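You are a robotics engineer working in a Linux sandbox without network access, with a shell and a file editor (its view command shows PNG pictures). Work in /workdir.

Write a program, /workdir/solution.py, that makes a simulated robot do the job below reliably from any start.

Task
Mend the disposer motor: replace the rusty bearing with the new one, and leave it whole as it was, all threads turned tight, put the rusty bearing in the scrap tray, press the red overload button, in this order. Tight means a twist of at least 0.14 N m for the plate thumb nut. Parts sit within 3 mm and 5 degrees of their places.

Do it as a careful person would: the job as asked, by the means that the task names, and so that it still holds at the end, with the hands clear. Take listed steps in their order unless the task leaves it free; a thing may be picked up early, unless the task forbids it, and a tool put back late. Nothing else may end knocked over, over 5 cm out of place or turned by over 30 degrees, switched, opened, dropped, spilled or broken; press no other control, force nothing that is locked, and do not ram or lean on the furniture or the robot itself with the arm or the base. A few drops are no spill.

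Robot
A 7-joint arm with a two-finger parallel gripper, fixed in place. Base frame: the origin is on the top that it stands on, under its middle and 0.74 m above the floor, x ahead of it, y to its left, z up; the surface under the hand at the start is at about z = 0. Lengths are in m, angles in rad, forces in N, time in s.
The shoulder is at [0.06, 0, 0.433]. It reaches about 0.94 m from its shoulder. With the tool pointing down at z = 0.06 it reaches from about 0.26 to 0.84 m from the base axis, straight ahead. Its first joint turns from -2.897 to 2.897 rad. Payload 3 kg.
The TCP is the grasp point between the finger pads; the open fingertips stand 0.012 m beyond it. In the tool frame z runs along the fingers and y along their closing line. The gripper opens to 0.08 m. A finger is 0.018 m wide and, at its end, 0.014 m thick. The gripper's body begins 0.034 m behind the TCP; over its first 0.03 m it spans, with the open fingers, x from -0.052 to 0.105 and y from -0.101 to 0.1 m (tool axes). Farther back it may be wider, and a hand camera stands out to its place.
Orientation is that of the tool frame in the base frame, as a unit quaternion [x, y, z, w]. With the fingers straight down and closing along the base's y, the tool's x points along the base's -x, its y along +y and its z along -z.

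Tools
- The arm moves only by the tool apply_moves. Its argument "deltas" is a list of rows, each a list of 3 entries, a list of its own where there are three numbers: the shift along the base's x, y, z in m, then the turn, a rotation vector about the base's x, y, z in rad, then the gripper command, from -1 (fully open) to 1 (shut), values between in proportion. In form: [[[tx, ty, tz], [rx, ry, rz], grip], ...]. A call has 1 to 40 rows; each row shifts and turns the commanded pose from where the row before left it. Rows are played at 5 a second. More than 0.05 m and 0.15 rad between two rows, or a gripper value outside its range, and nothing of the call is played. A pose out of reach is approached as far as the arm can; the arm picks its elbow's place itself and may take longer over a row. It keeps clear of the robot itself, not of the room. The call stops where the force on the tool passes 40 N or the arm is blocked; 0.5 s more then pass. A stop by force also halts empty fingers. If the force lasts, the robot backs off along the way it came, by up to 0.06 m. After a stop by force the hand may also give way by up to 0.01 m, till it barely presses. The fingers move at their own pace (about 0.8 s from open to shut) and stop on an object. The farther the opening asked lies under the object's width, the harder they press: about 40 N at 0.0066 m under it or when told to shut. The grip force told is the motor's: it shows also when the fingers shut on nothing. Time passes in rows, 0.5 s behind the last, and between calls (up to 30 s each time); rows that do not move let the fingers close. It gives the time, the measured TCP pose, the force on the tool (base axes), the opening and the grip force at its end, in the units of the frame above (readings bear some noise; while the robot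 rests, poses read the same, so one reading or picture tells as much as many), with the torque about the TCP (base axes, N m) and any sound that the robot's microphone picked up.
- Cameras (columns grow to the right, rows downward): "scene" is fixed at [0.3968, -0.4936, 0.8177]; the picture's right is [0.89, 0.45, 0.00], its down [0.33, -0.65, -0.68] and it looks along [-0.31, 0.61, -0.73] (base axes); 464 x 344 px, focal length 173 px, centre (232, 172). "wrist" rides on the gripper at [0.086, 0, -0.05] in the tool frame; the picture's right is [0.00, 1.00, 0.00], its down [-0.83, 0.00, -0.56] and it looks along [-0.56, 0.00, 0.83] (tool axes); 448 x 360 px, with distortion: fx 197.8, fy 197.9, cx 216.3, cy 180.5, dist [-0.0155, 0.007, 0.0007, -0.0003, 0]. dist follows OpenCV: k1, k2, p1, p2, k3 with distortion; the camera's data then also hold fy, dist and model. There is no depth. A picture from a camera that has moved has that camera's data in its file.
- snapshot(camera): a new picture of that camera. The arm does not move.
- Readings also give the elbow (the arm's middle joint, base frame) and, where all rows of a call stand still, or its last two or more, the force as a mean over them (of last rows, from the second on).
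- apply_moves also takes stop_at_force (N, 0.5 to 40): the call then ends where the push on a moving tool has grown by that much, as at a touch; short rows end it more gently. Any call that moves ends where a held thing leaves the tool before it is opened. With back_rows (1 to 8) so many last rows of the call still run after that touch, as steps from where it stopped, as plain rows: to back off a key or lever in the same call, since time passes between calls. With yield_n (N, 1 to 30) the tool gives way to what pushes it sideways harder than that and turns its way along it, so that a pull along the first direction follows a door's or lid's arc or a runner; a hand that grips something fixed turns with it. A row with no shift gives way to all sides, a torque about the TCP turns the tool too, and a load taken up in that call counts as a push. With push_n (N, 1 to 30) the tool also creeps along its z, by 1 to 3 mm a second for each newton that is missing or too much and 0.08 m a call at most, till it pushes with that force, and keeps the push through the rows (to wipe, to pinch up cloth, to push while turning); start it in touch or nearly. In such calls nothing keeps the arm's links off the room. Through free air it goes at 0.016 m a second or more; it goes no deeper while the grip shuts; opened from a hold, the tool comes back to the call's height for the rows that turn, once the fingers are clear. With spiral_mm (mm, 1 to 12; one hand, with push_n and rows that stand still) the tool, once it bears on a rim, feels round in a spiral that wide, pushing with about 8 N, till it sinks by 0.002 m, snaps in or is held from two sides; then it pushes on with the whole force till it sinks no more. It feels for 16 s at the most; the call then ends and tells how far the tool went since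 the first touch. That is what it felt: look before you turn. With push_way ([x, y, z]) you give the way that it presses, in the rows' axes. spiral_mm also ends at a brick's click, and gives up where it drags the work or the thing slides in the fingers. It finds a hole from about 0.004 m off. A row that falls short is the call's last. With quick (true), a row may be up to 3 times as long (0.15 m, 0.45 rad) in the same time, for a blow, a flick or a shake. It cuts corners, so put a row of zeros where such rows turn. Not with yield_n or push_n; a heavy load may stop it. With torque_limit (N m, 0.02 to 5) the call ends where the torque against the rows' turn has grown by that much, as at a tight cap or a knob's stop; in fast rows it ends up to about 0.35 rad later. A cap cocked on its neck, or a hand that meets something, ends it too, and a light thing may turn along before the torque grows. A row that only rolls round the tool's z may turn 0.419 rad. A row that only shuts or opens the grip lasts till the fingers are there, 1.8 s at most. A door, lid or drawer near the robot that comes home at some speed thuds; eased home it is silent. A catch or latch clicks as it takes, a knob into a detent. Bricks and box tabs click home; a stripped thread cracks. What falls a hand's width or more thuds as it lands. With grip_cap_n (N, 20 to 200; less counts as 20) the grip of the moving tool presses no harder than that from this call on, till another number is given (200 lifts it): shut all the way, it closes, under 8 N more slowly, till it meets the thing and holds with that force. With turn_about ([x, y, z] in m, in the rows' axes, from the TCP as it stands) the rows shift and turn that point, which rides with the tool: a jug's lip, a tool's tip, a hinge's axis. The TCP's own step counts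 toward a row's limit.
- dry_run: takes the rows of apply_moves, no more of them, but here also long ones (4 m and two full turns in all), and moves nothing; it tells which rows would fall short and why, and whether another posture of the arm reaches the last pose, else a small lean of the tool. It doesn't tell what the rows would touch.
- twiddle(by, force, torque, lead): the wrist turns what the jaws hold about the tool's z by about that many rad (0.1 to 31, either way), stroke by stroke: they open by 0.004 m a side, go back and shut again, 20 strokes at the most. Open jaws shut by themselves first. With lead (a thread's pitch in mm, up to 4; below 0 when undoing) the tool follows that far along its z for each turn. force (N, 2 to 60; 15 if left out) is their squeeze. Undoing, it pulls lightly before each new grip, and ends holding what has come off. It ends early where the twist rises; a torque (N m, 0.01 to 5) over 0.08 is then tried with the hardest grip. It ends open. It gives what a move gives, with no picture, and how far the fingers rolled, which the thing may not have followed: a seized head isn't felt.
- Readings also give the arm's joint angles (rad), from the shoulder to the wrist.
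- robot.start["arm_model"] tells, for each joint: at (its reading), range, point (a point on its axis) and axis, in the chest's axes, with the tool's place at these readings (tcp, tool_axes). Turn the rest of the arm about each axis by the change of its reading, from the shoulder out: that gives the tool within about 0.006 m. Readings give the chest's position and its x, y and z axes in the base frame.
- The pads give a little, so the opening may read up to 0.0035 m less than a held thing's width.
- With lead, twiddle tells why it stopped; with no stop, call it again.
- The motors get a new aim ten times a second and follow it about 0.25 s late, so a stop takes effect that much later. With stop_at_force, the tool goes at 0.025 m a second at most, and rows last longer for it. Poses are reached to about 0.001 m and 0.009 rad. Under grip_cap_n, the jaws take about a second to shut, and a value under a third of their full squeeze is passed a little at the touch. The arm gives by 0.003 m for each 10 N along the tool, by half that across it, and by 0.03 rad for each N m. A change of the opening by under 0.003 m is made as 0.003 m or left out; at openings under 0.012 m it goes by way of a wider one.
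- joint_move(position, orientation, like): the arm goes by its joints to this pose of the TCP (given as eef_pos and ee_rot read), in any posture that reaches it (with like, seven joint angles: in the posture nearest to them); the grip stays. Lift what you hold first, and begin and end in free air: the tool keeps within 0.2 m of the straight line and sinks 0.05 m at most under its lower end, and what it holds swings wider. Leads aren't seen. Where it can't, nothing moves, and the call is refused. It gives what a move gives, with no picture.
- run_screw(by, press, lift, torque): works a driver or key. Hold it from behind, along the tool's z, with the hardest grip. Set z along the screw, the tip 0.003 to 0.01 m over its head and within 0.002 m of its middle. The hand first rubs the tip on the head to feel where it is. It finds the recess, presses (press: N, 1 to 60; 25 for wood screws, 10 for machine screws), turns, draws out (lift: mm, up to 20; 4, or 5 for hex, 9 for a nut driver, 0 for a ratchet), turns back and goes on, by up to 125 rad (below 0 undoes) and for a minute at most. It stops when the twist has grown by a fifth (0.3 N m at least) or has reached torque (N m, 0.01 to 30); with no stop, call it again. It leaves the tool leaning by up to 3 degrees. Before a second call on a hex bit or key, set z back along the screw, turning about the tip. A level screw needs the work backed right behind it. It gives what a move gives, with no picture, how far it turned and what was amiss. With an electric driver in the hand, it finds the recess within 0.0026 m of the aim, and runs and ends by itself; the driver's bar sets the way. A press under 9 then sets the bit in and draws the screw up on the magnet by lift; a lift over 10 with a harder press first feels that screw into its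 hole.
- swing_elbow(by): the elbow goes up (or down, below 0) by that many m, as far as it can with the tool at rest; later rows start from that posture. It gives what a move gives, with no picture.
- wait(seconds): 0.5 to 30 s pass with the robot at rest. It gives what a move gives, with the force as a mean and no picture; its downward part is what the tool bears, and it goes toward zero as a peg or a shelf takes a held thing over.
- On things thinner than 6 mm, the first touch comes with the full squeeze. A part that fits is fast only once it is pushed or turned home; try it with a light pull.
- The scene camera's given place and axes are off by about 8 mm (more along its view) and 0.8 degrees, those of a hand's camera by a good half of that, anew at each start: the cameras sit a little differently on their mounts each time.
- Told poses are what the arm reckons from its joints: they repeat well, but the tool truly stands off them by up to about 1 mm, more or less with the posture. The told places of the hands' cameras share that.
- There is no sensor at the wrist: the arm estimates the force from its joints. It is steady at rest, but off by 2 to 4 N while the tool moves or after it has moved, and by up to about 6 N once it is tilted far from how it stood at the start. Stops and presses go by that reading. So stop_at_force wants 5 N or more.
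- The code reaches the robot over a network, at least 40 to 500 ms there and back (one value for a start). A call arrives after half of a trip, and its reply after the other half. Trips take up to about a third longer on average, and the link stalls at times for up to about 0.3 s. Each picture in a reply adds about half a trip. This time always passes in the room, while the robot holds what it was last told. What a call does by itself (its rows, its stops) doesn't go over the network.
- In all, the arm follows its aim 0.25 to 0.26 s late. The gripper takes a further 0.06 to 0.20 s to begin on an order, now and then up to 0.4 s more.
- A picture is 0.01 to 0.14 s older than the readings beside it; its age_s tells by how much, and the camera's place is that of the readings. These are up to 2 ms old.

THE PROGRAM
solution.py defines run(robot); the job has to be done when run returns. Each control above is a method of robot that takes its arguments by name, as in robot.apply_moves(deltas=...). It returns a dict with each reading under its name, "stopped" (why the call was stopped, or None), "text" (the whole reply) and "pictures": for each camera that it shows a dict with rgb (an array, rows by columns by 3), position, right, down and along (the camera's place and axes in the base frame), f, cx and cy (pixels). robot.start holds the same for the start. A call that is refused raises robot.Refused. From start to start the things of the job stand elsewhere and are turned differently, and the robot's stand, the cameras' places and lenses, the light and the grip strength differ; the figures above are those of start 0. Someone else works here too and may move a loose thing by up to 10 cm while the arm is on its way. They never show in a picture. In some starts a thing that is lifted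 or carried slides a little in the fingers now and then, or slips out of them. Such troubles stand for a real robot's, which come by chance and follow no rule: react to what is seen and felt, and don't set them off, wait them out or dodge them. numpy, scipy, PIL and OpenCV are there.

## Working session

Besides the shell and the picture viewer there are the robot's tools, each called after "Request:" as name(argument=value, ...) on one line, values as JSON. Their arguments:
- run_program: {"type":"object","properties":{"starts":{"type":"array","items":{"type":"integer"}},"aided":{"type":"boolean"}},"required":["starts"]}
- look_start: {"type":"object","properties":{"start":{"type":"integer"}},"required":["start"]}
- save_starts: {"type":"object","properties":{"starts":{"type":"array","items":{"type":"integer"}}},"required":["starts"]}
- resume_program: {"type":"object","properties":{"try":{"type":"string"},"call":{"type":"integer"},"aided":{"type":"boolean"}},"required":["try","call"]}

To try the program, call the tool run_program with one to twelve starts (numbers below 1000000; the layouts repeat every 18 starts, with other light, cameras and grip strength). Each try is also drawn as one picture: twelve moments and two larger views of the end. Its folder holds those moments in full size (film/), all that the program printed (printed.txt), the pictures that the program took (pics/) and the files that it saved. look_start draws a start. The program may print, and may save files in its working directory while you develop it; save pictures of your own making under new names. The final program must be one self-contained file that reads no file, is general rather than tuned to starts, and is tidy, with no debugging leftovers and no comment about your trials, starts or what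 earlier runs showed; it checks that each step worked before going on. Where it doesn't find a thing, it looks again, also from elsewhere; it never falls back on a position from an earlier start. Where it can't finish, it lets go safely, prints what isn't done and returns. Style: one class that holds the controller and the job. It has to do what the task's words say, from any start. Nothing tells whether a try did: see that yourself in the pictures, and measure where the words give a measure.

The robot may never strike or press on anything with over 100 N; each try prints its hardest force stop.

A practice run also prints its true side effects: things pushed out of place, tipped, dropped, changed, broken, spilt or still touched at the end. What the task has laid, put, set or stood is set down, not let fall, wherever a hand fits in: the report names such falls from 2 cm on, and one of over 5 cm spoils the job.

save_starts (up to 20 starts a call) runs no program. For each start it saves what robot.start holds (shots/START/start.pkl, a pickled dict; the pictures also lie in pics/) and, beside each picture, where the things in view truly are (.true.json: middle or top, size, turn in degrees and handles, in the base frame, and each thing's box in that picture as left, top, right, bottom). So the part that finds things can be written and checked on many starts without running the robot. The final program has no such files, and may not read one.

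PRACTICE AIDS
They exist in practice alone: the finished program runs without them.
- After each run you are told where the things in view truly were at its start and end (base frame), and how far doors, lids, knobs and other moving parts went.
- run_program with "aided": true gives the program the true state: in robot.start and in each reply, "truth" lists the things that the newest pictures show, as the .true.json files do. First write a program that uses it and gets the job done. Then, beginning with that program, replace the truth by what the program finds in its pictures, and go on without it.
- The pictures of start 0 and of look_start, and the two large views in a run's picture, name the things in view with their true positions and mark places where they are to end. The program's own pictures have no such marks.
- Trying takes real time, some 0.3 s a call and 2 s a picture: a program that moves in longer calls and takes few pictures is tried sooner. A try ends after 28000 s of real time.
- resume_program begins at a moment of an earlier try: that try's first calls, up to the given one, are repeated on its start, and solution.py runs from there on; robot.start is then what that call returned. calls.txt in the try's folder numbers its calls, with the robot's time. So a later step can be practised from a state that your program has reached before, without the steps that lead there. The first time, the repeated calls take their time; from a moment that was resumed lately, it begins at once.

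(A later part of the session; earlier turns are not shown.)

```bash
cd /workdir && show(){ n=$(grep -n "R flip" runs/036_start$1/log.txt | sed -n ${2}p | cut -d: -f1); sed -n "$n,$((n+$3))p" runs/036_start$1/log.txt | sed -E "s/\('(disposer motor|otor end plate|rusty bearing|new bearing|jam scrap|erload button|verload button|e bearing tray|scrap tray)[^)]*\)//g; s/the force on the tool changed.*/TOUCH/; s/tz=[-0-9.]* //; s/\{'stop_at_force': ([0-9]*)\}/F\1/" | grep -v sightings | cut -c1-200; }; echo 54; show 54 1 30; echo 58; show 58 1 22; echo 56; show 56 1 6;  echo 55; show 55 1 22
```

```text
54
R flip
#97 apply t=184 n=3  p=[0.5221 -0.0255 0.2151] f=[0.6,-1.4,0.8] gap=0.0353 j=[-0.4,0.2,0.4,2.5,-0.2,0.5,-0.7]
#98 dry every row is in reach
#99 dry every row is in reach
#100 apply t=186 n=8  p=[0.5235 -0.0233 0.2153] f=[0.3,0.3,-1.1] gap=0.0353 j=[-0.2,0.5,0.2,1.9,-0.4,1.5,-0.1]
#101 dry every row is in reach
#102 apply t=189 n=7  p=[0.5239 -0.0237 0.0368] f=[-0.3,0.2,0.0] gap=0.0353 j=[-0.1,0.9,0.2,1.8,-0.4,1.3,-0.1]
< go_down [0.5240 -0.0240 0.0170 0.4000 0.8000]
#103 apply t=191 n=8 F8 p=[0.5242 -0.0235 0.0172] f=[-1.4,-0.2,0.3] gap=0.0353 j=[-0.1,1.0,0.2,1.7,-0.4,1.2,-0.1]
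#104 apply t=193 n=4  p=[0.5241 -0.0235 0.0171] f=[-1.6,-0.2,0.0] gap=0.0208 j=[-0.1,1.0,0.2,1.7,-0.4,1.2,-0.0]
#105 apply t=194 n=14  p=[0.5234 -0.0242 0.0182] f=[-0.1,-0.3,-1.1] gap=0.0208 j=[0.6,1.1,-0.5,1.7,0.3,1.2,-0.5] the forearm leant on something, up to 16 N stopped in row 1: the arm was blocked (forea
#106 apply t=196 n=3  p=[0.5233 -0.0241 0.0181] f=[-0.2,-0.3,-1.1] gap=0.0347 j=[0.6,1.1,-0.5,1.7,0.3,1.2,-0.5] the forearm leant on something, up to 5 N
#107 apply t=198 n=9  p=[0.5237 -0.0247 0.2143] f=[0.8,-0.2,-0.1] gap=0.0347 j=[0.7,0.7,-0.8,1.9,0.1,1.4,-0.5]
> search {name:near nut,pose:[0.5218 -0.0249 0.0000 2.8565 0.0000 0.0000],lost:True,misses:(([0.5218 -0.0249 0.0060],0.4089))}
 #108 apply t=200 n=3  p=[0.5237 -0.0247 0.2141] f=[0.8,-0.1,0.0] gap=0.0799 j=[0.7,0.7,-0.8,1.9,0.1,1.4,-0.5]
 #109 apply t=201 n=4  p=[0.5220 0.0282 0.2498] f=[1.7,-0.6,0.0] gap=0.0799 j=[0.8,0.5,-0.8,2.1,0.3,1.3,-0.2]
 #110 snap    ('late thumb nut', [0.521, -0.025, 0.006], -172.0) ('late thumb nut', [0.533, 0.135, 0.16], -42.0)    
 #111 apply t=203 n=4  p=[0.6088 0.0162 0.2496] f=[-0.2,-0.4,-1.6] gap=0.0799 j=[0.6,0.7,-0.7,1.7,0.4,1.5,-0.3]
 #112 snap    ('late thumb nut', [0.521, -0.025, 0.006], -172.0) ('late thumb nut', [0.533, 0.135, 0.16], -42.0)   
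 #113 apply t=204 n=4  p=[0.5558 -0.0602 0.2497] f=[1.1,1.6,0.0] gap=0.0799 j=[0.6,0.6,-0.8,1.9,0.4,1.4,-0.3]
 #114 snap    ('late thumb nut', [0.521, -0.025, 0.006], -172.0) ('late thumb nut', [0.533, 0.135, 0.16], -42.0)    
 < agreed_sighting (2.542,[0.5202 -0.0258 0.0001 0.0000 0.0000 0.0000])
< search ([0.5202 -0.0258 0.0060],[0.0000 0.0000 1.0000])
> rescue {name:near nut,pose:[0.5202 -0.0258 0.0000 0.0000 0.0000 0.0000],lost:True,misses:(([0.5218 -0.0249 0.0060],0.4089))} [0.5202 -0.0258 0.0060] [0.0000 0.0000 1.0000]
 #115 apply t=207 n=3  p=[0.5560 -0.0599 0.2496] f=[1.0,1.5,0.0] gap=0.035 j=[0.6,0.6,-0.8,1.9,0.4,1.4,-0.3]
 #116 dry every row is in reach
 #117 apply t=210 n=11  p=[0.5196 -0.0266 0.2152] f=[-0.1,-0.3,2.3] gap=0.035 j=[1.2,0.4,-1.2,2.5,0.8,0.6,0.8]
 #118 dry every row is in reach
58
R flip
#101 apply t=191 n=3  p=[0.3364 0.2695 0.2153] f=[-1.5,-1.6,0.2] gap=0.0351 j=[0.8,-0.0,-0.1,2.8,-0.0,0.4,-0.8]
#102 dry every row is in reach
#103 dry every row is in reach
#104 apply t=194 n=8  p=[0.3369 0.2714 0.2157] f=[-0.5,2.4,1.4] gap=0.0351 j=[0.9,0.4,-0.0,2.2,-0.2,1.3,-0.2]
#105 dry every row is in reach
#106 apply t=196 n=7  p=[0.3367 0.2715 0.0373] f=[-1.7,-1.5,1.1] gap=0.0351 j=[0.9,0.8,-0.0,2.1,-0.2,1.0,-0.1]
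< go_down [0.3366 0.2719 0.0170 1.2000 0.8000]
#107 apply t=198 n=8 F8 p=[0.3366 0.2720 0.0166] f=[-1.4,0.4,1.5] gap=0.0351 j=[0.9,0.9,-0.0,2.0,-0.2,1.0,-0.1]
#108 apply t=199 n=4  p=[0.3366 0.2720 0.0165] f=[-1.6,0.5,1.4] gap=0.0208 j=[0.9,0.9,-0.0,2.0,-0.2,1.0,-0.1]
#109 apply t=201 n=14  p=[0.3377 0.2716 0.0172] f=[-0.9,1.8,0.8] gap=0.0208 j=[1.2,0.9,-0.3,2.0,0.1,1.0,-0.3] the forearm leant on something, up to 20 N stopped in row 1: the arm was blocked (forearm 
#110 apply t=202 n=3  p=[0.3377 0.2715 0.0171] f=[-0.9,1.7,0.9] gap=0.0348 j=[1.2,0.9,-0.3,2.0,0.1,1.0,-0.3]
#111 apply t=204 n=9  p=[0.3365 0.2710 0.2147] f=[-2.5,0.6,1.3] gap=0.0348 j=[1.3,0.4,-0.4,2.2,-0.1,1.3,-0.3]
> search {name:near nut,pose:[0.3358 0.2697 0.0000 -1.7190 0.0000 0.0000],lost:True,misses:(([0.3358 0.2697 0.0060],1.201))}
 #112 apply t=206 n=3  p=[0.3365 0.2710 0.2146] f=[-2.6,0.4,1.3] gap=0.0798 j=[1.3,0.4,-0.4,2.2,-0.1,1.3,-0.3]
 #113 apply t=207 n=4  p=[0.2969 0.3107 0.2902] f=[0.1,0.1,0.6] gap=0.0798 j=[1.3,0.1,-0.4,2.3,0.0,1.3,-0.0]
 #114 snap    ('late thumb nut', [0.336, 0.269, 0.006], -16.0) ('late thumb nut', [0.219, 0.479, 0.16], 59.0)  
 #115 apply t=209 n=4  p=[0.3608 0.3696 0.2894] f=[-0.7,-0.6,0.6] gap=0.0798 j=[1.3,0.3,-0.5,2.0,0.1,1.4,-0.1]
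 #116 snap    ('late thumb nut', [0.336, 0.269, 0.006], -16.0) ('late thumb nut', [0.219, 0.479, 0.16], 59.0)   
 #117 apply t=210 n=4  p=[0.3867 0.2789 0.2898] f=[-0.6,0.0,0.3] gap=0.0798 j=[1.2,0.2,-0.5,2.2,0.1,1.4,-0.1]
 #118 snap    ('late thumb nut', [0.336, 0.269, 0.006], -16.0) ('late thumb nut', [0.219, 0.479, 0.16], 59.0)   
56
R flip
#127 apply t=244 n=3  p=[0.4810 0.3602 0.2896] f=[0.8,1.3,-2.8] gap=0.0357 j=[0.4,0.6,0.3,1.6,-0.1,1.5,0.1]
#128 dry would fall short: row 11 (row 11: joint 2, 5 at its end (1 is at the shoulder); short by 0.038 m and 0.017 rad
!! go_down RuntimeError('the hand finds no way down to the place')
> search {name:near nut,pose:[0.4322 0.3587 0.0000 0.0000 0.0000 0.0000],lost:True,misses:(([0.4322 0.3587 0.0060],0.7075))}
 #129 apply t=245 n=3  p=[0.4810 0.3602 0.2895] f=[0.8,1.4,-2.7] gap=0.08 j=[0.4,0.6,0.3,1.6,-0.1,1.5,0.1]
 #130 apply t=247 n=4  p=[0.3965 0.3994 0.2894] f=[2.0,-1.2,-0.6] gap=0.08 j=[0.5,0.5,0.4,1.8,-0.2,1.5,0.1]
55
R flip
#96 apply t=189 n=3  p=[0.5394 -0.1295 0.2152] f=[1.1,0.9,0.4] gap=0.035 j=[-0.4,0.2,0.1,2.4,-0.1,0.5,-1.2]
#97 dry every row is in reach
#98 dry every row is in reach
#99 apply t=192 n=8  p=[0.5425 -0.1277 0.2152] f=[-0.6,-0.6,-1.1] gap=0.035 j=[-0.1,0.5,-0.0,1.9,-0.5,1.4,-0.4]
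#100 dry every row is in reach
#101 apply t=194 n=7  p=[0.5426 -0.1281 0.0369] f=[-0.5,0.3,0.0] gap=0.035 j=[-0.1,0.9,-0.0,1.8,-0.5,1.2,-0.3]
< go_down [0.5428 -0.1272 0.0170 0.6000 0.8000]
#102 apply t=196 n=8 F8 p=[0.5427 -0.1283 0.0169] f=[0.2,0.1,-0.4] gap=0.035 j=[-0.1,1.0,-0.1,1.7,-0.5,1.1,-0.3]
#103 apply t=198 n=4  p=[0.5427 -0.1283 0.0169] f=[0.3,0.0,-0.3] gap=0.0205 j=[-0.1,1.0,-0.1,1.7,-0.5,1.1,-0.3]
#104 apply t=201 n=14  p=[0.5328 -0.1353 0.0254] f=[0.4,0.0,0.1] gap=0.0203 j=[-1.0,1.0,0.4,2.3,-0.6,-0.3,-0.7]
#105 apply t=203 n=10 F7 p=[0.5327 -0.1351 0.0172] f=[1.1,0.1,1.7] gap=0.0203 j=[-1.0,1.0,0.4,2.3,-0.6,-0.3,-0.7] stopped in row 5: TOUCH
#106 apply t=204 n=3  p=[0.5327 -0.1351 0.0172] f=[1.2,0.0,0.5] gap=0.0293 j=[-1.0,1.0,0.4,2.3,-0.6,-0.3,-0.7]
#107 apply t=207 n=12  p=[0.5427 -0.1269 0.0273] f=[-0.4,1.4,-0.5] gap=0.0293 j=[-0.0,1.0,-0.1,1.7,-0.4,1.1,-0.4]
#108 apply t=209 n=3 F8 p=[0.5428 -0.1267 0.0219] f=[-0.3,0.9,-0.9] gap=0.0293 j=[-0.0,1.0,-0.1,1.7,-0.4,1.1,-0.4]
#109 apply t=210 n=4  p=[0.5428 -0.1267 0.0219] f=[-0.3,0.9,-0.9] gap=0.0208 j=[-0.0,1.0,-0.1,1.7,-0.4,1.1,-0.4]
#110 apply t=214 n=14  p=[0.5326 -0.1340 0.0260] f=[-0.5,0.0,-0.7] gap=0.0208 j=[-1.0,1.0,0.4,2.3,-0.6,-0.3,-0.8]
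#111 apply t=215 n=10 F7 p=[0.5329 -0.1336 0.0177] f=[0.0,-0.8,0.5] gap=0.0208 j=[-1.0,1.0,0.4,2.3,-0.6,-0.3,-0.8] stopped in row 5: TOUCH
#112 apply t=217 n=3  p=[0.5329 -0.1336 0.0177] f=[-0.1,-1.0,-0.4] gap=0.0288 j=[-1.0,1.0,0.4,2.3,-0.6,-0.3,-0.8]
#113 apply t=220 n=12  p=[0.5423 -0.1275 0.0263] f=[-0.7,0.1,-1.1] gap=0.0288 j=[0.0,1.0,-0.1,1.7,-0.4,1.1,-0.4]
#114 apply t=222 n=9  p=[0.5424 -0.1277 0.2149] f=[0.0,2.1,-0.2] gap=0.0288 j=[0.1,0.5,-0.2,1.9,-0.4,1.4,-0.5]
#115 apply t=225 n=8  p=[0.5836 -0.1407 0.2494] f=[-1.4,0.6,0.6] gap=0.0288 j=[-0.1,0.6,-0.2,1.7,0.1,1.4,-0.1]
#116 snap    ('late thumb nut', [0.539, -0.128, 0.006], 161.0, 180) ('late thumb nut', [0.528, 0.057, 0.16], -6.0)   
```

```bash
cd /workdir && ls && wc -l src/*.py && cat src/00_head.py
```

```text
__pycache__
build.sh
cal.pkl
dev.py
e1.py
e10.py
e2.py
e3.py
e4.py
e5.py
e6.py
e7.py
e8.py
e9.py
ed.py
ev.sh
geo.py
lg.sh
lib_x.py
mont.py
p1.py
p10.py
p11.py
p12.py
p13.py
p14.py
p2.py
p3.py
p4.py
p5.py
p6.py
p7.py
p8.py
p9.py
pics
rec.pkl
runs
shots
show.py
sl.sh
solution.py
src
src_v20
src_v24
src_v26
src_v28
src_v33
start0
t1.py
t10.py
t11.py
t12.py
t13.py
t14.py
t15.py
t16.py
t17.py
t18.py
t19.py
t2.py
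t20.py
t21.py
t22.py
t23.py
t24.py
t25.py
t26.py
t27.py
t28.py
t29.py
t3.py
t30.py
t31.py
t32.py
t33.py
t34.py
t35.py
t36.py
t37.py
t38.py
t39.py
t4.py
t40.py
t41.py
t42.py
t43.py
t5.py
t6.py
t7.py
t8.py
t9.py
things.pkl
tracer.py
truth18.json
v
v.png
x1.py
  134 src/00_head.py
  272 src/10_motion.py
  201 src/20_vision.py
  327 src/30_find.py
  164 src/35_lost.py
  181 src/40_hold.py
  208 src/45_rescue.py
  234 src/50_job.py
 1721 total
"""Mends the disposer motor: swaps its bearing, closes it, scraps the old bearing, resets it."""

from contextlib import suppress

import cv2
import numpy as np
from scipy.optimize import least_squares
from scipy.spatial.transform import Rotation

# Hue, its spread (degrees), and the least and the most saturation.
COLOURS = {
    "red": (0, 10, 0.45, 1),
    "rust": (18, 12, 0.35, 0.58),
    "bronze": (36, 10, 0.42, 1),
    "brass": (44, 10, 0.42, 1),
    "blue": (218, 20, 0.3, 1),
    "steel": (0, 180, 0, 0.2),
}
EDGE_NOISE = 1.0
SURE, MISS_TRUST = 0.5, 0.8

# Shapes, in metres from the middle of their underside. Circles are (x, y, z, radius), boxes are
# level rectangles (x0, x1, y0, y1, z), solids are upright cylinders (x, y, low, high, radius) that
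# hide what lies behind them, and spots are coloured rings (x, y, z, radius, colour).
BEARING = {
    "circles": [(0, 0, 0.011, 0.0175), (0, 0, 0.011, 0.015), (0, 0, 0.011, 0.0105),
                (0, 0, 0.011, 0.008), (0, 0, 0, 0.0175)],
    "solids": [(0, 0, 0, 0.0107, 0.0172)],
    "width": 0.035, "height": 0.011, "grasp": 0.0138,
}
NUT = {
    "circles": [(0, 0, 0.0118, 0.0102), (0, 0, 0.0113, 0.0033), (0, 0, 0.0018, 0.0105)],
    "solids": [(0, 0, 0.002, 0.0104, 0.0103)],
    "spots": [(0, 0, 0.0118, 0.008, "brass")],
    "width": 0.0213, "height": 0.012, "grasp": 0.0142,
}
UPTURNED_NUT = {
    "circles": [(0, 0, 0.012, 0.0089), (0, 0, 0.012, 0.0031), (0, 0, 0.0008, 0.0105)],
    "solids": [(0, 0, 0.001, 0.0095, 0.0103), (0, 0, 0.0095, 0.0117, 0.0087)],
}
PARTS = {
    "near nut": NUT,
    "far nut": NUT,
    "collar": {
        "circles": [(0, 0, 0.012, 0.0129), (0, 0, 0.012, 0.0079), (0, 0, 0.0004, 0.0129)],
        "solids": [(0, 0, 0, 0.0117, 0.0127)],
        "spots": [(0, 0, 0.012, 0.0105, "bronze")],
        "width": 0.026, "height": 0.012, "grasp": 0.014,
    },
    "rusty bearing": dict(BEARING, spots=[(0, 0, 0.011, 0.0162, "rust")],
                          circles=[(0, 0, 0.011, 0.0175), (0, 0, 0.011, 0.008), (0, 0, 0, 0.0175)]),
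    "new bearing": dict(BEARING, spots=[(0, 0, 0.011, 0.0128, "blue")]),
    "plate": {
        "circles": [(0, 0, 0.004, 0.081), (0, 0, 0.019, 0.023), (0, 0, 0.019, 0.0111),
                    (0, 0, 0.004, 0.023), (0.03, -0.052, 0.004, 0.007), (-0.026, 0.052, 0.0094, 0.0082)],
        "boxes": [(-0.026, 0.014, -0.064, -0.04, 0.0043)],
        "solids": [(0, 0, 0.004, 0.0185, 0.0225)],
        "spots": [(0.0065, -0.0465, 0.0043, 0.001, "red"), (0, 0, 0.004, 0.045, "steel")],
        "width": 0.0448, "height": 0.019, "grasp": 0.0175, "keyed": True,
    },
}
BUTTON = np.array([0.03, -0.052, 0.159])
BUTTON_TRAVEL = 0.004
HOUSING = {
    "circles": [],
    "boxes": [(-0.095, 0.095, -0.09, 0.09, 0.017)],
    "solids": [(0, 0, 0.017, 0.149, 0.0805), (0.03, -0.052, 0.15, 0.1585, 0.005)],
    "spots": [(*BUTTON, 0.002, "red")],
    "keyed": True,
}
OPEN_TOP = [(0, 0, 0.15, 0.081), (0, 0, 0.15, 0.077), (0, 0, 0.166, 0.0065), (*BUTTON, 0.005)]
STUD, POST_TOP = 0.069, 0.166
# The open motor's top as rings (x, y, inner radius, outer radius, height).
RELIEF = [(0, 0, -1, 0.081, 0.112), (0, 0, -1, 0.011, 0.126), (0, 0, -1, 0.007, POST_TOP),
          (0, 0, 0.043, 0.058, 0.127), (0, 0, 0.045, 0.056, 0.131), (0, 0, 0.077, 0.081, 0.15),
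          (-STUD, 0, -1, 0.004, POST_TOP), (STUD, 0, -1, 0.004, POST_TOP),
          (*BUTTON[:2], -1, 0.012, 0.149), (*BUTTON[:2], -1, 0.005, BUTTON[2])]
SEATS = {
    "bearing": np.array([0, 0, 0.126]),
    "collar": np.array([0, 0, 0.137]),
    "plate": np.array([0, 0, 0.15]),
    "near stud": np.array([-STUD, 0, 0.154]),
    "far stud": np.array([STUD, 0, 0.154]),
}
MOTOR_RADIUS, MOTOR_HEIGHT, BOARD_TOP = 0.081, 0.17, 0.017
TRAY_SIZE, TRAY_FLOOR, TRAY_RIMS = (0.11, 0.13), 0.004, {"red": 0.022, "blue": 0.011}
THREAD_PITCH, THREAD_RUN = 0.001, 0.006
TIGHT_TORQUE = 0.18

# The robot: its shoulder axis, its stand's plate, and boxes round the hand in the tool frame.
SHOULDER, SHOULDER_HEIGHT = np.array([0.06, 0.0]), 0.433
WRIST_BACK, WRIST_ASIDE, WRIST_GIRTH = 0.207, 0.088, 0.06
STAND = np.array([[-0.2, -0.13, 0.07], [0.146, 0.213, 0.1]])
HAND = [((-0.022, -0.101, -0.07), (0.022, 0.101, -0.034)),
        ((-0.031, -0.101, -0.105), (0.031, 0.101, -0.07)),
        ((-0.052, -0.03, -0.09), (-0.03, 0.03, -0.045)),
        ((0.078, -0.013, -0.072), (0.0975, 0.013, -0.051)),
        ((0.1, -0.013, -0.072), (0.105, 0.013, -0.062)),
        ((-0.045, -0.045, -0.26), (0.045, 0.045, -0.105))]
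FINGERTIP, FINGER_HALF_WIDTH, FINGER_THICKNESS, SPARE_GAP = 0.012, 0.009, 0.014, 0.014
PALM_HEIGHT = 0.045
CAMERA, CAMERA_LEAN = (0.086, 0, -0.05), 0.57
LEANS = (0.0, -0.12, 0.25, -0.25, 0.4, 0.55, -0.4, 0.7)
STEEP_LEANS = (-0.55, -0.65, 0.85, 0.97)
ROLLING_LEANS = (0.8, -0.5)
WRIST_TURN = (-1.5, 3.25)
STROKE = (-2.9, 1.2)
TRANSIT, HIGH, NEAREST, MARGIN = 0.215, 0.29, 0.315, 0.007


class MotorMender:
    """The arm's controller, its eyes and the job."""

    def __init__(self, robot):
        self.robot = robot
        self.state = robot.start
        self.gap = robot.start["finger_gap"]
        self.mount = np.zeros(6)
        self.calibrated = False
        self.motor = None
        self.fitted = {"bearing": "rusty bearing", "collar": "collar", "plate": "plate",
                       "near stud": "near nut", "far stud": "far nut"}
        self.lying = []
        self.held = None
        self.hold = None
        self.askew = None
        self.way_up = []
        self.trays = {}
        self.bench = None
        self.hand = np.vstack([
            np.stack(np.meshgrid(*[np.linspace(a, b, int((b - a) / 0.02) + 2) for a, b in zip(*box)]),
                     -1).reshape(-1, 3) for box in HAND])
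        self.follow_arm()
```

```bash
cd /workdir && cat src/10_motion.py
```

```text
    # ------------------------------------------------------------------ the arm
    # A stance is [x, y, z, yaw, lean]: at yaw 0 the camera is on the base's side of the fingers,
    # and a lean above 0 raises the camera's side.

    @staticmethod
    def attitude(yaw, lean):
        return Rotation.from_euler("ZY", [yaw, lean + np.pi])

    @staticmethod
    def polar(point):
        x, y = np.asarray(point)[:2] - SHOULDER
        return np.hypot(x, y), np.arctan2(y, x)

    @staticmethod
    def heading(angle):
        return np.array([np.cos(angle), np.sin(angle)])

    @property
    def tcp(self):
        return np.array(self.state["eef_pos"], float)

    @property
    def tool(self):
        return Rotation.from_quat(self.state["ee_rot"])

    def follow_arm(self):
        """Takes the measured pose for the commanded one."""
        axes = self.tool.as_matrix()
        yaw = np.arctan2(-axes[0, 1], axes[1, 1])
        by_joint = self.polar(self.tcp)[1] - self.state["joint angles"][6]
        yaw += 2 * np.pi * np.round((by_joint - yaw) / (2 * np.pi))
        self.aim = np.r_[self.tcp, yaw, np.arctan2(axes[2, 0], -axes[2, 2])]
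        self.aim_turn = self.tool

    def wrist_yaws(self, point, yaws=np.arange(0, 6.28, 0.1)):
        """Those of the yaws, give or take whole turns, that the wrist can take at the point."""
        base = self.polar(point)[1] + WRIST_TURN[0]
        turned = base + (np.asarray(yaws, float) - base) % (2 * np.pi)
        return [yaw for yaw in turned if yaw - base < WRIST_TURN[1] - WRIST_TURN[0]]

    def easy_yaw(self, point, yaws):
        """The one of the yaws, give or take whole turns, that is nearest to the middle of the wrist's range."""
        middle = self.polar(point)[1] + np.mean(WRIST_TURN)
        return middle + min((np.asarray(yaws) - middle + np.pi) % (2 * np.pi) - np.pi, key=abs)

    def grip(self):
        return float(np.clip(1 - self.gap / 0.04, -1, 1))

    def rows(self, path, step, twist=0.14):
        rows, stance, turn = [], self.aim, self.aim_turn
        for goal in path:
            change = np.asarray(goal) - stance
            count = int(max(np.linalg.norm(change[:3]) / step, np.linalg.norm(change[3:]) / twist)) + 1
            for k in range(1, count + 1):
                following = self.attitude(*(stance + change * k / count)[3:])
                rows.append([(change[:3] / count).tolist(), (following * turn.inv()).as_rotvec().tolist(), self.grip()])
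                turn = following
            stance = np.asarray(goal)
        return rows

    def reachable(self, path):
        rows = self.rows(path, 0.04)
        if len(rows) > 40:
            rows = self.rows(path, 0.12, 0.6)
        return len(rows) <= 40 and "fall short" not in self.robot.dry_run(deltas=rows)["text"]

    def play(self, rows, **options):
        """Plays rows; tells whether they all ran. Raises when the held part is lost."""
        whole = True
        for first in range(0, len(rows), 40):
            self.state = self.robot.apply_moves(deltas=rows[first:first + 40], **options)
            if self.state["stopped"] or "out of reach" in self.state["text"]:
                whole = False
                break
        if not whole:
            self.follow_arm()
        if self.held and ("left the tool" in self.state["text"] or self.state["finger_gap"] < 0.007):
            name, self.held = self.held, None
            self.note_lying(name, np.r_[self.tcp, 0, 0, 0], lost=True)
            raise RuntimeError(f"the {name} slipped out of the fingers")
        return whole

    def still(self, count):
        return [[[0, 0, 0], [0, 0, 0], self.grip()]] * count

    def glide(self, *path, step=0.04, **options):
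        """Moves through the stances; tells whether it got to the last."""
        if self.held:
            step = min(step, 0.025)
        if not self.play(self.rows(path, step, 0.1 if self.held else 0.14) + self.still(1), **options):
            return False
        self.aim = np.array(path[-1], float)
        self.aim_turn = self.attitude(*self.aim[3:])
        return True

    def go(self, *path, step=0.04):
        if not self.glide(*path, step=step):
            raise RuntimeError(f"the arm was stopped on its way: {self.state['stopped'] or 'out of reach'}")

    def at_height(self, z):
        return np.r_[self.aim[:2], z, self.aim[3:]]

    def settle(self, tolerance=0.0004):
        """Nudges the tool until its measured pose agrees with the commanded one."""
        for _ in range(3):
            shift = self.aim[:3] - self.tcp
            turn = (self.aim_turn * self.tool.inv()).as_rotvec()
            if np.linalg.norm(shift[:2]) < tolerance and abs(shift[2]) < 0.001 and np.linalg.norm(turn) < 0.008:
                return
            self.play([[(0.8 * shift).tolist(), (0.8 * turn).tolist(), self.grip()]] + self.still(1))

    def touch(self, z, force=7, step=0.003):
        """Goes to the height unless something is in the way; tells whether it touched."""
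        stance = self.at_height(z)
        touched = not self.glide(stance, step=step, stop_at_force=force)
        if touched:
            self.aim[3:] = stance[3:]
        return touched

    def roll(self, joint):
        """Rolls the hand about its own axis until the last joint reads this much; returns the turn."""
        change = self.state["joint angles"][6] - joint
        count = int(abs(change) / 0.35) + 1
        turn = self.aim_turn.apply([0, 0, -change / count])
        if not self.play([[[0, 0, 0], turn.tolist(), self.grip()]] * count + self.still(1)):
            raise RuntimeError("the wrist was stopped in a turn")
        self.aim[3] += change
        self.aim_turn = Rotation.from_rotvec(count * turn) * self.aim_turn
        return abs(change)

    def raise_elbow(self):
        self.state = self.robot.swing_elbow(by=0.2)
        self.follow_arm()

    def straighten(self):
        """Unwinds the arm if the shoulder or the forearm has twisted far round; tells whether the arm moved."""
        _, forward, shoulder, _, forearm = self.state["joint angles"][:5]
        if not self.calibrated or (abs(shoulder) < (1.1 if forward < 0 else 2.0) and abs(forearm) < 1.7):
            return False
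        azimuth, yaw = self.polar(self.motor)[1], self.easy_yaw(self.motor, [self.aim[3]])
        place = [*SHOULDER + 0.5 * self.heading(azimuth), HIGH]
        self.raise_elbow()
        if not self.glide(*self.route([*place, yaw, 0])):
            self.glide(self.at_height(HIGH))
        with suppress(self.robot.Refused):
            self.state = self.robot.joint_move(position=place, orientation=self.attitude(yaw, 0).as_quat().tolist(),
                                               like=[azimuth, 0.1, 0, 2.3, 0, 0.8, azimuth - yaw])
        self.follow_arm()
        return True

    def jaws(self, gap):
        if gap > 0:
            self.held = None
        self.gap = min(gap, 0.08)
        self.play(self.still(3 if gap else 4))

    def gripping(self, name):
        return -0.0035 < self.state["finger_gap"] - PARTS[name]["width"] < 0.002

    def wrist(self, stance):
        """Where the wrist is at a stance, with the elbow over the arm's line."""
        back = self.attitude(*stance[3:]).apply([0, 0, -1])
        inward = -np.r_[self.heading(self.polar(stance)[1]), 0]
        return stance[:3] + WRIST_BACK * back + WRIST_ASIDE * self.unit(inward - (inward @ back) * back)

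    def cramped(self, path):
        """Whether the wrist comes so near the shoulder on the path that the elbow has to swing out."""
        wrists = np.array([self.wrist(stance) for start, end in zip(path, path[1:])
                           for stance in np.linspace(start, end, 4)]) - (*SHOULDER, SHOULDER_HEIGHT)
        return np.linalg.norm(wrists, axis=1).min() < 0.21 or np.linalg.norm(wrists[:, :2], axis=1).min() < 0.178

    def clearance(self, stance, load=0.03):
        """The room between the hand, with a load of this radius, and the motor, the stand or the bench."""
        points = self.attitude(*stance[3:]).apply(self.hand) + stance[:3]
        points = np.vstack([points, self.wrist(stance), stance[:3] - (0, 0, FINGERTIP)])
        girth = np.zeros(len(points))
        girth[-2] = WRIST_GIRTH
        wide = np.linalg.norm(points[:, :2] - self.motor[:2], axis=1) - MOTOR_RADIUS
        wide[-1] -= MOTOR_RADIUS if self.held == "plate" else load
        high = points[:, 2] - MOTOR_HEIGHT
        to_motor = np.hypot(np.maximum(wide, 0), np.maximum(high, 0)) - girth
        to_stand = np.linalg.norm(np.maximum(np.maximum(STAND[0] - points, points - STAND[1]), 0), axis=1) - girth
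        return min(to_motor.min(), to_stand.min() + 0.9 * MARGIN, points[:-1, 2].min() - 0.003)

    def clear_path(self, path, room):
        for start, end in zip(path, path[1:]):
            count = int(max(np.linalg.norm((end - start)[:3]) / 0.015, np.abs(end - start)[3:].max() / 0.15)) + 2
            if any(self.clearance(s) < room for s in np.linspace(start, end, count)):
                return False
        return True

    def route(self, stance):
        """The way to a stance: straight where that is clear, else over the motor and round the base."""
        stance = np.asarray(stance, float)
        line = np.linspace(self.aim, stance, 12)
        radii = [self.polar(s)[0] for s in line]
        if min(radii) >= min(NEAREST, radii[0], radii[-1]) - 0.003 and self.clear_path([self.aim, stance], 0.025):
            return [stance]
        (r0, a0), (r1, a1) = self.polar(self.aim), self.polar(stance)
        line[:, 2] = np.linspace(max(self.aim[2], TRANSIT), max(stance[2], TRANSIT), len(line))
        for s, r, a in zip(line, np.linspace(r0, r1, len(line)), np.linspace(a0, a1, len(line))):
            s[:2] = SHOULDER + r * self.heading(a)
            s[2] = max(s[2], TRANSIT - 0.02 - self.attitude(*s[3:]).apply(self.hand)[:, 2].min())
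        return [*line[[0, 3, 6, 9, 11]], stance]

    def travel(self, stance):
        self.go(*self.route(stance))

    def ways_down(self, stances, hover):
        """The stances with open ways to just short of them; first those with room to spare and the elbow in line."""
        narrow, cramped = [], []
        for stance in stances:
            radius, angle = self.polar(stance)
            near = stance + (0, 0, hover, 0, 0)
            nearer = [goal - np.r_[0.003 * self.heading(angle), 0, 0, 0] for goal in (stance, near)]
            detours = [(height, swing) for swing in (0, -0.5, 0.5) for height in (0.16, 0.12, 0.09)]
            for height, swing in [(TRANSIT, 0)] + detours * int(radius < NEAREST):
                entry = SHOULDER + max(radius, NEAREST) * self.heading(angle + swing)
                way = [np.r_[entry, max(TRANSIT, near[2]), near[3:]],
                       np.r_[near[:2], max(height, near[2]), near[3:]], near]
                if not self.clear_path([*way, stance], MARGIN):
                    continue
                if self.cramped([*way, stance]):
                    cramped.append((stance, way))
                elif self.reachable([*self.route(way[0]), *way, stance, *nearer]):
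                    yield stance, way
                else:
                    narrow.append((stance, way))
        for stance, way in narrow + cramped:
            if self.reachable([*self.route(way[0]), *way, stance]):
                yield stance, way

    def go_down(self, stances, hover, **options):
        """Goes to just short of the first of the stances that the arm can get to; returns that stance."""
        for stance, way in self.ways_down(stances, hover):
            self.travel(way[0])
            if self.straighten():
                self.travel(way[0])
            self.way_up = way[::-1]
            if self.reachable([*way[1:], stance]) and self.glide(*way[1:], **options):
                return stance
            self.rise()
        raise RuntimeError("the hand finds no way down to the place")

    def rise(self):
        """Goes up to the height of travel: the way the hand came, else straight up, else away from the base."""
        way = [stance for stance in self.way_up if stance[2] > self.aim[2] - 0.005]
        if way:
            self.glide(self.at_height(way[0][2]), *way)
        self.way_up = []
        if self.aim[2] > TRANSIT - 0.003 or self.glide(self.at_height(TRANSIT)):
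            return
        for swing in (0, -0.5, 0.5, -1, 1):
            self.raise_elbow()
            radius, angle = self.polar(self.aim)
            stance = np.r_[SHOULDER + max(radius, NEAREST) * self.heading(angle + swing), TRANSIT, self.aim[3:]]
            if self.clear_path([self.aim, stance], 0) and self.glide(stance):
                return
        raise RuntimeError("the hand finds no way up")

    def look(self):
        view = self.develop(self.robot.snapshot(camera="wrist")["pictures"]["wrist"], self.state["finger_gap"])
        view["tool"] = self.tool.as_matrix()
        return view

    def look_down(self, point, height=0.37):
        """A view from straight over a point, or from as near to that as the arm gets."""
        radius, angle = self.polar(point)
        place = SHOULDER + np.clip(radius + 0.045, 0.3, 0.62) * self.heading(angle)
        self.glide(*self.route([*place, height, angle, CAMERA_LEAN]))
        return self.look()
```

```bash
cd /workdir && cat src/45_rescue.py && cat e10.py
```

```text
    # ------------------------------------------------------------------ getting a lost part back

    def look_for(self, item, place, height):
        """The score, centre and axis of the likeliest pose of a part in three views from over the place."""
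        angle = self.polar(self.motor)[1]
        if self.head_room(place) < 0.12 and np.linalg.norm(place - self.motor[:2]) > MOTOR_RADIUS:
            height = HIGH
        views = [self.look_down(place + 0.05 * self.heading(angle + k * np.pi / 1.5), height) for k in (1, 0, 2)]
        for colour in TRAY_RIMS:
            self.find_tray(views, colour, place, 0.15)
        votes, pose = self.agreed_sighting(views, item["name"], place, 0.25)
        votes *= MISS_TRUST ** len(self.missed_yaws(dict(item, pose=pose))) * (self.relief(pose, 0.006) == 0)
        flat = (0.3 * votes, np.r_[pose[:2], PARTS[item["name"]]["height"] / 2], np.array([0.0, 0.0, 1.0]))
        if flat[0] >= SURE:
            return flat
        return max(flat, self.locate(views, item, place, 0.17), key=lambda result: result[0])

    def search(self, item):
        """Looks for a part on the motor and all round it, nearest to where it was first; returns centre and axis."""
        last, middle = item["pose"][:2], self.motor[:2]
        bearing = np.arctan2(*(last - middle)[::-1])
        places = [middle] + [middle + 0.19 * self.heading(bearing + k * np.pi / 3) for k in range(6)]
        places += [last] * int(np.linalg.norm(last - middle) > 0.24)
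        self.jaws(0.08)
        found = []
        for place in sorted(places, key=lambda place: np.linalg.norm(place - last)):
            found.append(self.look_for(item, place, TRANSIT if place is middle else 0.25))
            if found[-1][0] >= SURE:
                break
        else:
            likeliest = sorted(found, key=lambda result: -result[0])[:2]
            found += [self.look_for(item, centre[:2], TRANSIT) for _, centre, _ in likeliest]
        score, centre, axis = max(found, key=lambda result: result[0])
        if score < 0.6 * SURE:
            raise RuntimeError(f"the {item['name']} was not found")
        item["pose"] = np.r_[centre[:2], centre[2] - PARTS[item["name"]]["height"] / 2, 0, 0, 0]
        return centre, axis

    def fingertip_heights(self, places, frame, span, gap, over_motor):
        """How low the fingertips get at each place, as they close from the gap to the span."""
        across = np.linspace(span / 2, gap / 2 + FINGER_THICKNESS, 7)
        swept = np.stack(np.meshgrid(np.linspace(-1, 1, 7) * FINGER_HALF_WIDTH, np.r_[across, -across]), -1)
        points = places[:, None] + swept.reshape(-1, 2) @ frame
        past_wall = over_motor & (np.linalg.norm(points - self.motor[:2], axis=-1) > MOTOR_RADIUS)
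        return np.maximum(self.relief(points, 0.0005), past_wall * SEATS["plate"][2]).max(1) + 0.0005

    def rescue_grips(self, item, centre, axis):
        """Ways to get the fingers round a part that lies askew: their merit, fingertip place, yaw and gap."""
        radius, half = PARTS[item["name"]]["width"] / 2, PARTS[item["name"]]["height"] / 2
        palm = np.stack(np.meshgrid(np.linspace(-0.022, 0.022, 12), np.linspace(-0.1, 0.1, 51)), -1).reshape(-1, 2)
        shifts = np.linspace(-1, 1, 19) * (FINGER_HALF_WIDTH + 0.25 * radius)
        outward = np.arctan2(*(centre - self.motor[:3])[1::-1])
        over_motor = centre[2] > 0.1
        for yaw in self.wrist_yaws(centre, outward + np.arange(64) * np.pi / 32):
            frame = np.array([self.heading(yaw), self.heading(yaw + np.pi / 2)])
            facing = abs(frame[1] @ axis[:2])
            span = 2 * (radius * np.sqrt(1 - facing ** 2) + half * facing)
            highest = centre[2] + (0.6 * radius if facing > 0.9 else half * axis[2] * (facing < 0.4))
            doubt = (0.012 * facing * np.sqrt(1 - facing ** 2) + 0.001 * facing
                     + 0.004 * sum(abs(np.sin(yaw - other)) < 0.4 for other in self.missed_yaws(item)))
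            places = centre[:2] + shifts[:, None] * frame[0]
            lowest = np.full(len(places), centre[2] - 0.006)
            if over_motor:
                lowest = np.maximum(lowest, self.relief(places[:, None] + palm @ frame, 0).max(1) - PALM_HEIGHT)
            for spare in (0.004, 0.006, 0.009, SPARE_GAP):
                tips = np.maximum(lowest, self.fingertip_heights(places, frame, span, span + spare, over_motor))
                merits = (np.minimum(highest - tips, 0.006) + 2 * np.minimum(highest - tips, 0)
                          + 0.2 * spare - 35 * shifts ** 2 - doubt)
                best = merits.argmax()
                tip = max(lowest[best], tips[best] - 0.005 * over_motor)
                yield merits[best], np.r_[places[best], tip], yaw, span + spare

    def plate_ways(self, centre, axis):
        """Ways to the boss of the plate as it leans on something, the roomiest first."""
        plate = PARTS["plate"]
        tilt, azimuth = np.arccos(axis[2]), np.arctan2(axis[1], axis[0])
        grip = centre + (plate["grasp"] - plate["height"] / 2 + 0.001) * axis
        stances = [np.r_[grip, self.easy_yaw(centre, [azimuth + turn]), lean]
                   for turn, lean in ((0, tilt), (np.pi, -tilt))]
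        return [(stance + np.r_[0.055 * axis, 0, 0], stance, plate["width"] + SPARE_GAP)
                for stance in sorted(stances, key=lambda stance: -self.clearance(stance, 0))
                if self.clearance(stance, 0) > -0.003]

    def rescue_ways(self, item, centre, axis):
        """The best few unlike ways to a part that lies askew: where to start, where to grip, and the gap."""
        if item["name"] == "plate" and axis[2] < np.cos(0.3):
            return self.plate_ways(centre, axis)
        over_motor = centre[2] > 0.1
        grips = list(self.rescue_grips(item, centre, axis))
        leans = (0.0,) if over_motor else LEANS + STEEP_LEANS
        lift = (0, 0, PARTS[item["name"]]["grasp"] - FINGERTIP)
        ways = []
        for (merit, tip, yaw, gap), lean in sorted(((grip, lean) for grip in grips for lean in leans),
                                                   key=lambda pair: 0.003 * abs(pair[1]) - pair[0][0]):
            if merit < -0.03 or len(ways) > 11:
                break
            if all(abs(yaw - way[1][3]) > 0.25 or lean != way[1][4] for way in ways):
                stance = self.grasping(item["name"], tip - lift, yaw, lean)
                start = stance - np.r_[self.attitude(yaw, lean).apply([0, 0, 0.045]), 0, 0]
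                start[2] = max(start[2], (TRANSIT - 0.01) * over_motor)
                wrist = self.wrist(start)
                if lean and self.polar(wrist)[0] > NEAREST and self.head_room(wrist) < min(self.head_room(tip), 0.04):
                    continue
                if over_motor or self.clearance(stance, 0) > 0.003 and self.clearance(start) > MARGIN:
                    ways.append((start, stance, gap))
        return ways

    def rescue(self, item, centre, axis):
        """Takes up a part that lies askew or in a tight place."""
        ways = self.rescue_ways(item, centre, axis)
        self.jaws(PARTS[item["name"]]["width"] + SPARE_GAP)
        reached = self.go_down([way[0] for way in ways], 0, stop_at_force=15)
        start, stance, gap = next(way for way in ways if way[0] is reached)
        self.jaws(gap)
        self.settle()
        self.glide(stance, step=0.003, stop_at_force=8)
        self.jaws(0)
        width = self.state["finger_gap"]
        if width < 0.007 or not self.glide(start, step=0.004, stop_at_force=15):
            self.jaws(min(gap, width + 0.02))
            self.go(start)
            raise RuntimeError(f"the {item['name']} could not be lifted")
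        self.lying = [other for other in self.lying if other is not item]
        self.held, self.askew = item["name"], self.tool.inv().apply(axis)
        self.rise()

    def lay_flat(self):
        """Lets a rescued part down onto the bench, leaning so that it comes to lie on its face."""
        name = self.held
        lean = max(np.linspace(-0.4, 0.7, 12),
                   key=lambda lean: abs(self.attitude(0, lean).apply(self.askew)[2]) - 0.01 * abs(lean))
        height = 0.03 + PARTS[name]["circles"][0][3] * np.hypot(*self.attitude(0, lean).apply(self.askew)[:2])
        self.glide(np.r_[self.aim[:4], lean])
        self.go_down((stance for spot in self.free_spots(name) for stance in self.roomiest(
            name, [np.r_[spot, height, yaw, lean] for yaw in self.wrist_yaws(spot)])), 0.01)
        self.touch(0.0)
        self.jaws(self.state["finger_gap"] + SPARE_GAP)
        self.note_lying(name, np.r_[self.tcp, 0, 0, 0], lost=True)
        self.rise()

    def rolled(self, stance, centre):
        """The stance that holds a gripped part's centre a little over this place, with the hand leant the other way."""
        offset = self.attitude(*stance[3:]).inv().apply(centre - stance[:3])
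        turn = self.attitude(stance[3], ROLLING_LEANS[1])
        return np.r_[centre + (0, 0, 0.004) - turn.apply(offset), stance[3], ROLLING_LEANS[1]]

    def rolling_grasps(self, item, centre):
        """Stances to take a lying part from which the hand has room to lean right over to its other side."""
        def free(stance):
            points = self.attitude(*stance[3:]).apply(self.hand) + stance[:3]
            wrist = self.wrist(stance)
            return (self.clearance(stance) > MARGIN and (points[:, 2] > self.relief(points, 0.01) + 0.004).all()
                    and (self.head_room(wrist) > 0.08 or self.polar(wrist)[0] < NEAREST))

        middle = self.polar(centre)[1] + np.mean(WRIST_TURN)
        for yaw in sorted(self.wrist_yaws(centre, np.arange(0, 6.28, 0.2)), key=lambda yaw: abs(yaw - middle)):
            stance = self.grasping(item["name"], item["pose"], yaw, ROLLING_LEANS[0])
            path = [stance, self.rolled(stance, centre)]
            if (all(map(free, path)) and self.roomiest(item["name"], [stance], item)
                    and self.reachable(self.route(stance) + path[1:])):
                yield stance

    def turn_over(self, item):
        """Rolls a nut that lies upside down onto its side, and with a second grip on to its other face."""
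        centre, lift = item["pose"][:3] + (0, 0, NUT["height"] / 2), (0, 0, 0.01, 0, 0)
        self.rise()
        stance = self.go_down(self.rolling_grasps(item, centre), 0.02)
        for raised in (0, (NUT["width"] - NUT["height"]) / 2):
            self.touch(stance[2] + raised, 8)
            self.jaws(0)
            if not self.gripping(item["name"]):
                raise RuntimeError(f"the {item['name']} could not be turned over")
            self.go(self.aim + lift, self.rolled(stance, centre) + lift, step=0.005)
            self.touch(0.0)
            self.jaws(NUT["width"] + 0.008)
            self.go(self.aim + np.multiply(lift, 0.4), stance + lift)

    def lies_free(self, item):
        """Whether a part lies on the bench, clear of the motor and the other parts, and was not missed there."""
        place, radius = item["pose"][:3], PARTS[item["name"]]["circles"][0][3]
        crowded = any(np.linalg.norm((other - place)[:2]) < radius + PARTS[name]["circles"][0][3] + 0.004
                      for name, other in self.known_parts())
        return (place[2] < 0.009 and np.linalg.norm((self.motor[:3] - place)[:2]) > 0.15 + 0.4 * radius
                and not crowded and not self.missed_yaws(item))

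    def recover(self):
        """Brings the hand up, and sees to it that a lost part lies flat on the bench at a known place."""
        if self.gap == 0 and not self.held:
            self.jaws(self.state["finger_gap"] + SPARE_GAP)
        self.rise()
        for _ in range(5):
            self.straighten()
            if self.held and self.askew is not None:
                self.lay_flat()
            item = next((item for item in self.lying[::-1] if item["lost"]), None)
            if not item:
                return
            if self.held:
                self.lay_aside()
            centre, axis = self.search(item)
            if axis[2] > np.cos(0.35) and self.lies_free(item):
                item["pose"][2], item["lost"] = 0.0, False
                continue
            if 0.1 < centre[2] < SEATS["bearing"][2] and axis[2] > np.cos(0.6):
                self.take_off("bearing")
            self.try_for(item, self.rescue, centre, axis)
        raise RuntimeError("a part does not come to lie flat")



def experiment(M):
    """Takes a nut off, turns it upside down, then has the job's own code fetch it, several times over."""
    def tilt():
        M.look_down(M.lying[-1]["pose"], 0.25)
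        t = [t for t in _LOOKS[-1]["truth"] if "nut" in t["name"] and t["centre"][2] < 0.1]
        return [(x["centre"], x.get("tilt")) for x in t]
    M.survey()
    print(M.attempt(lambda: M.take_off("near stud")))
    for k in range(3):
        def flip():
            item = M.lying[-1]
            M.jaws(NUT["width"] + SPARE_GAP)
            M.try_for(item, M.turn_over)
            M.rise()
        _say("R flip"); r = M.attempt(flip); a = tilt()
        def fetch():
            M.pick("near nut")
            spots = M.free_spots("near nut")
            M.set_down(np.r_[s, 0.0] for s in spots[2 * k + 1:] + spots)
        _say("R fetch"); r2 = M.attempt(fetch); print(r, a, r2, [x[1] for x in tilt()])
```

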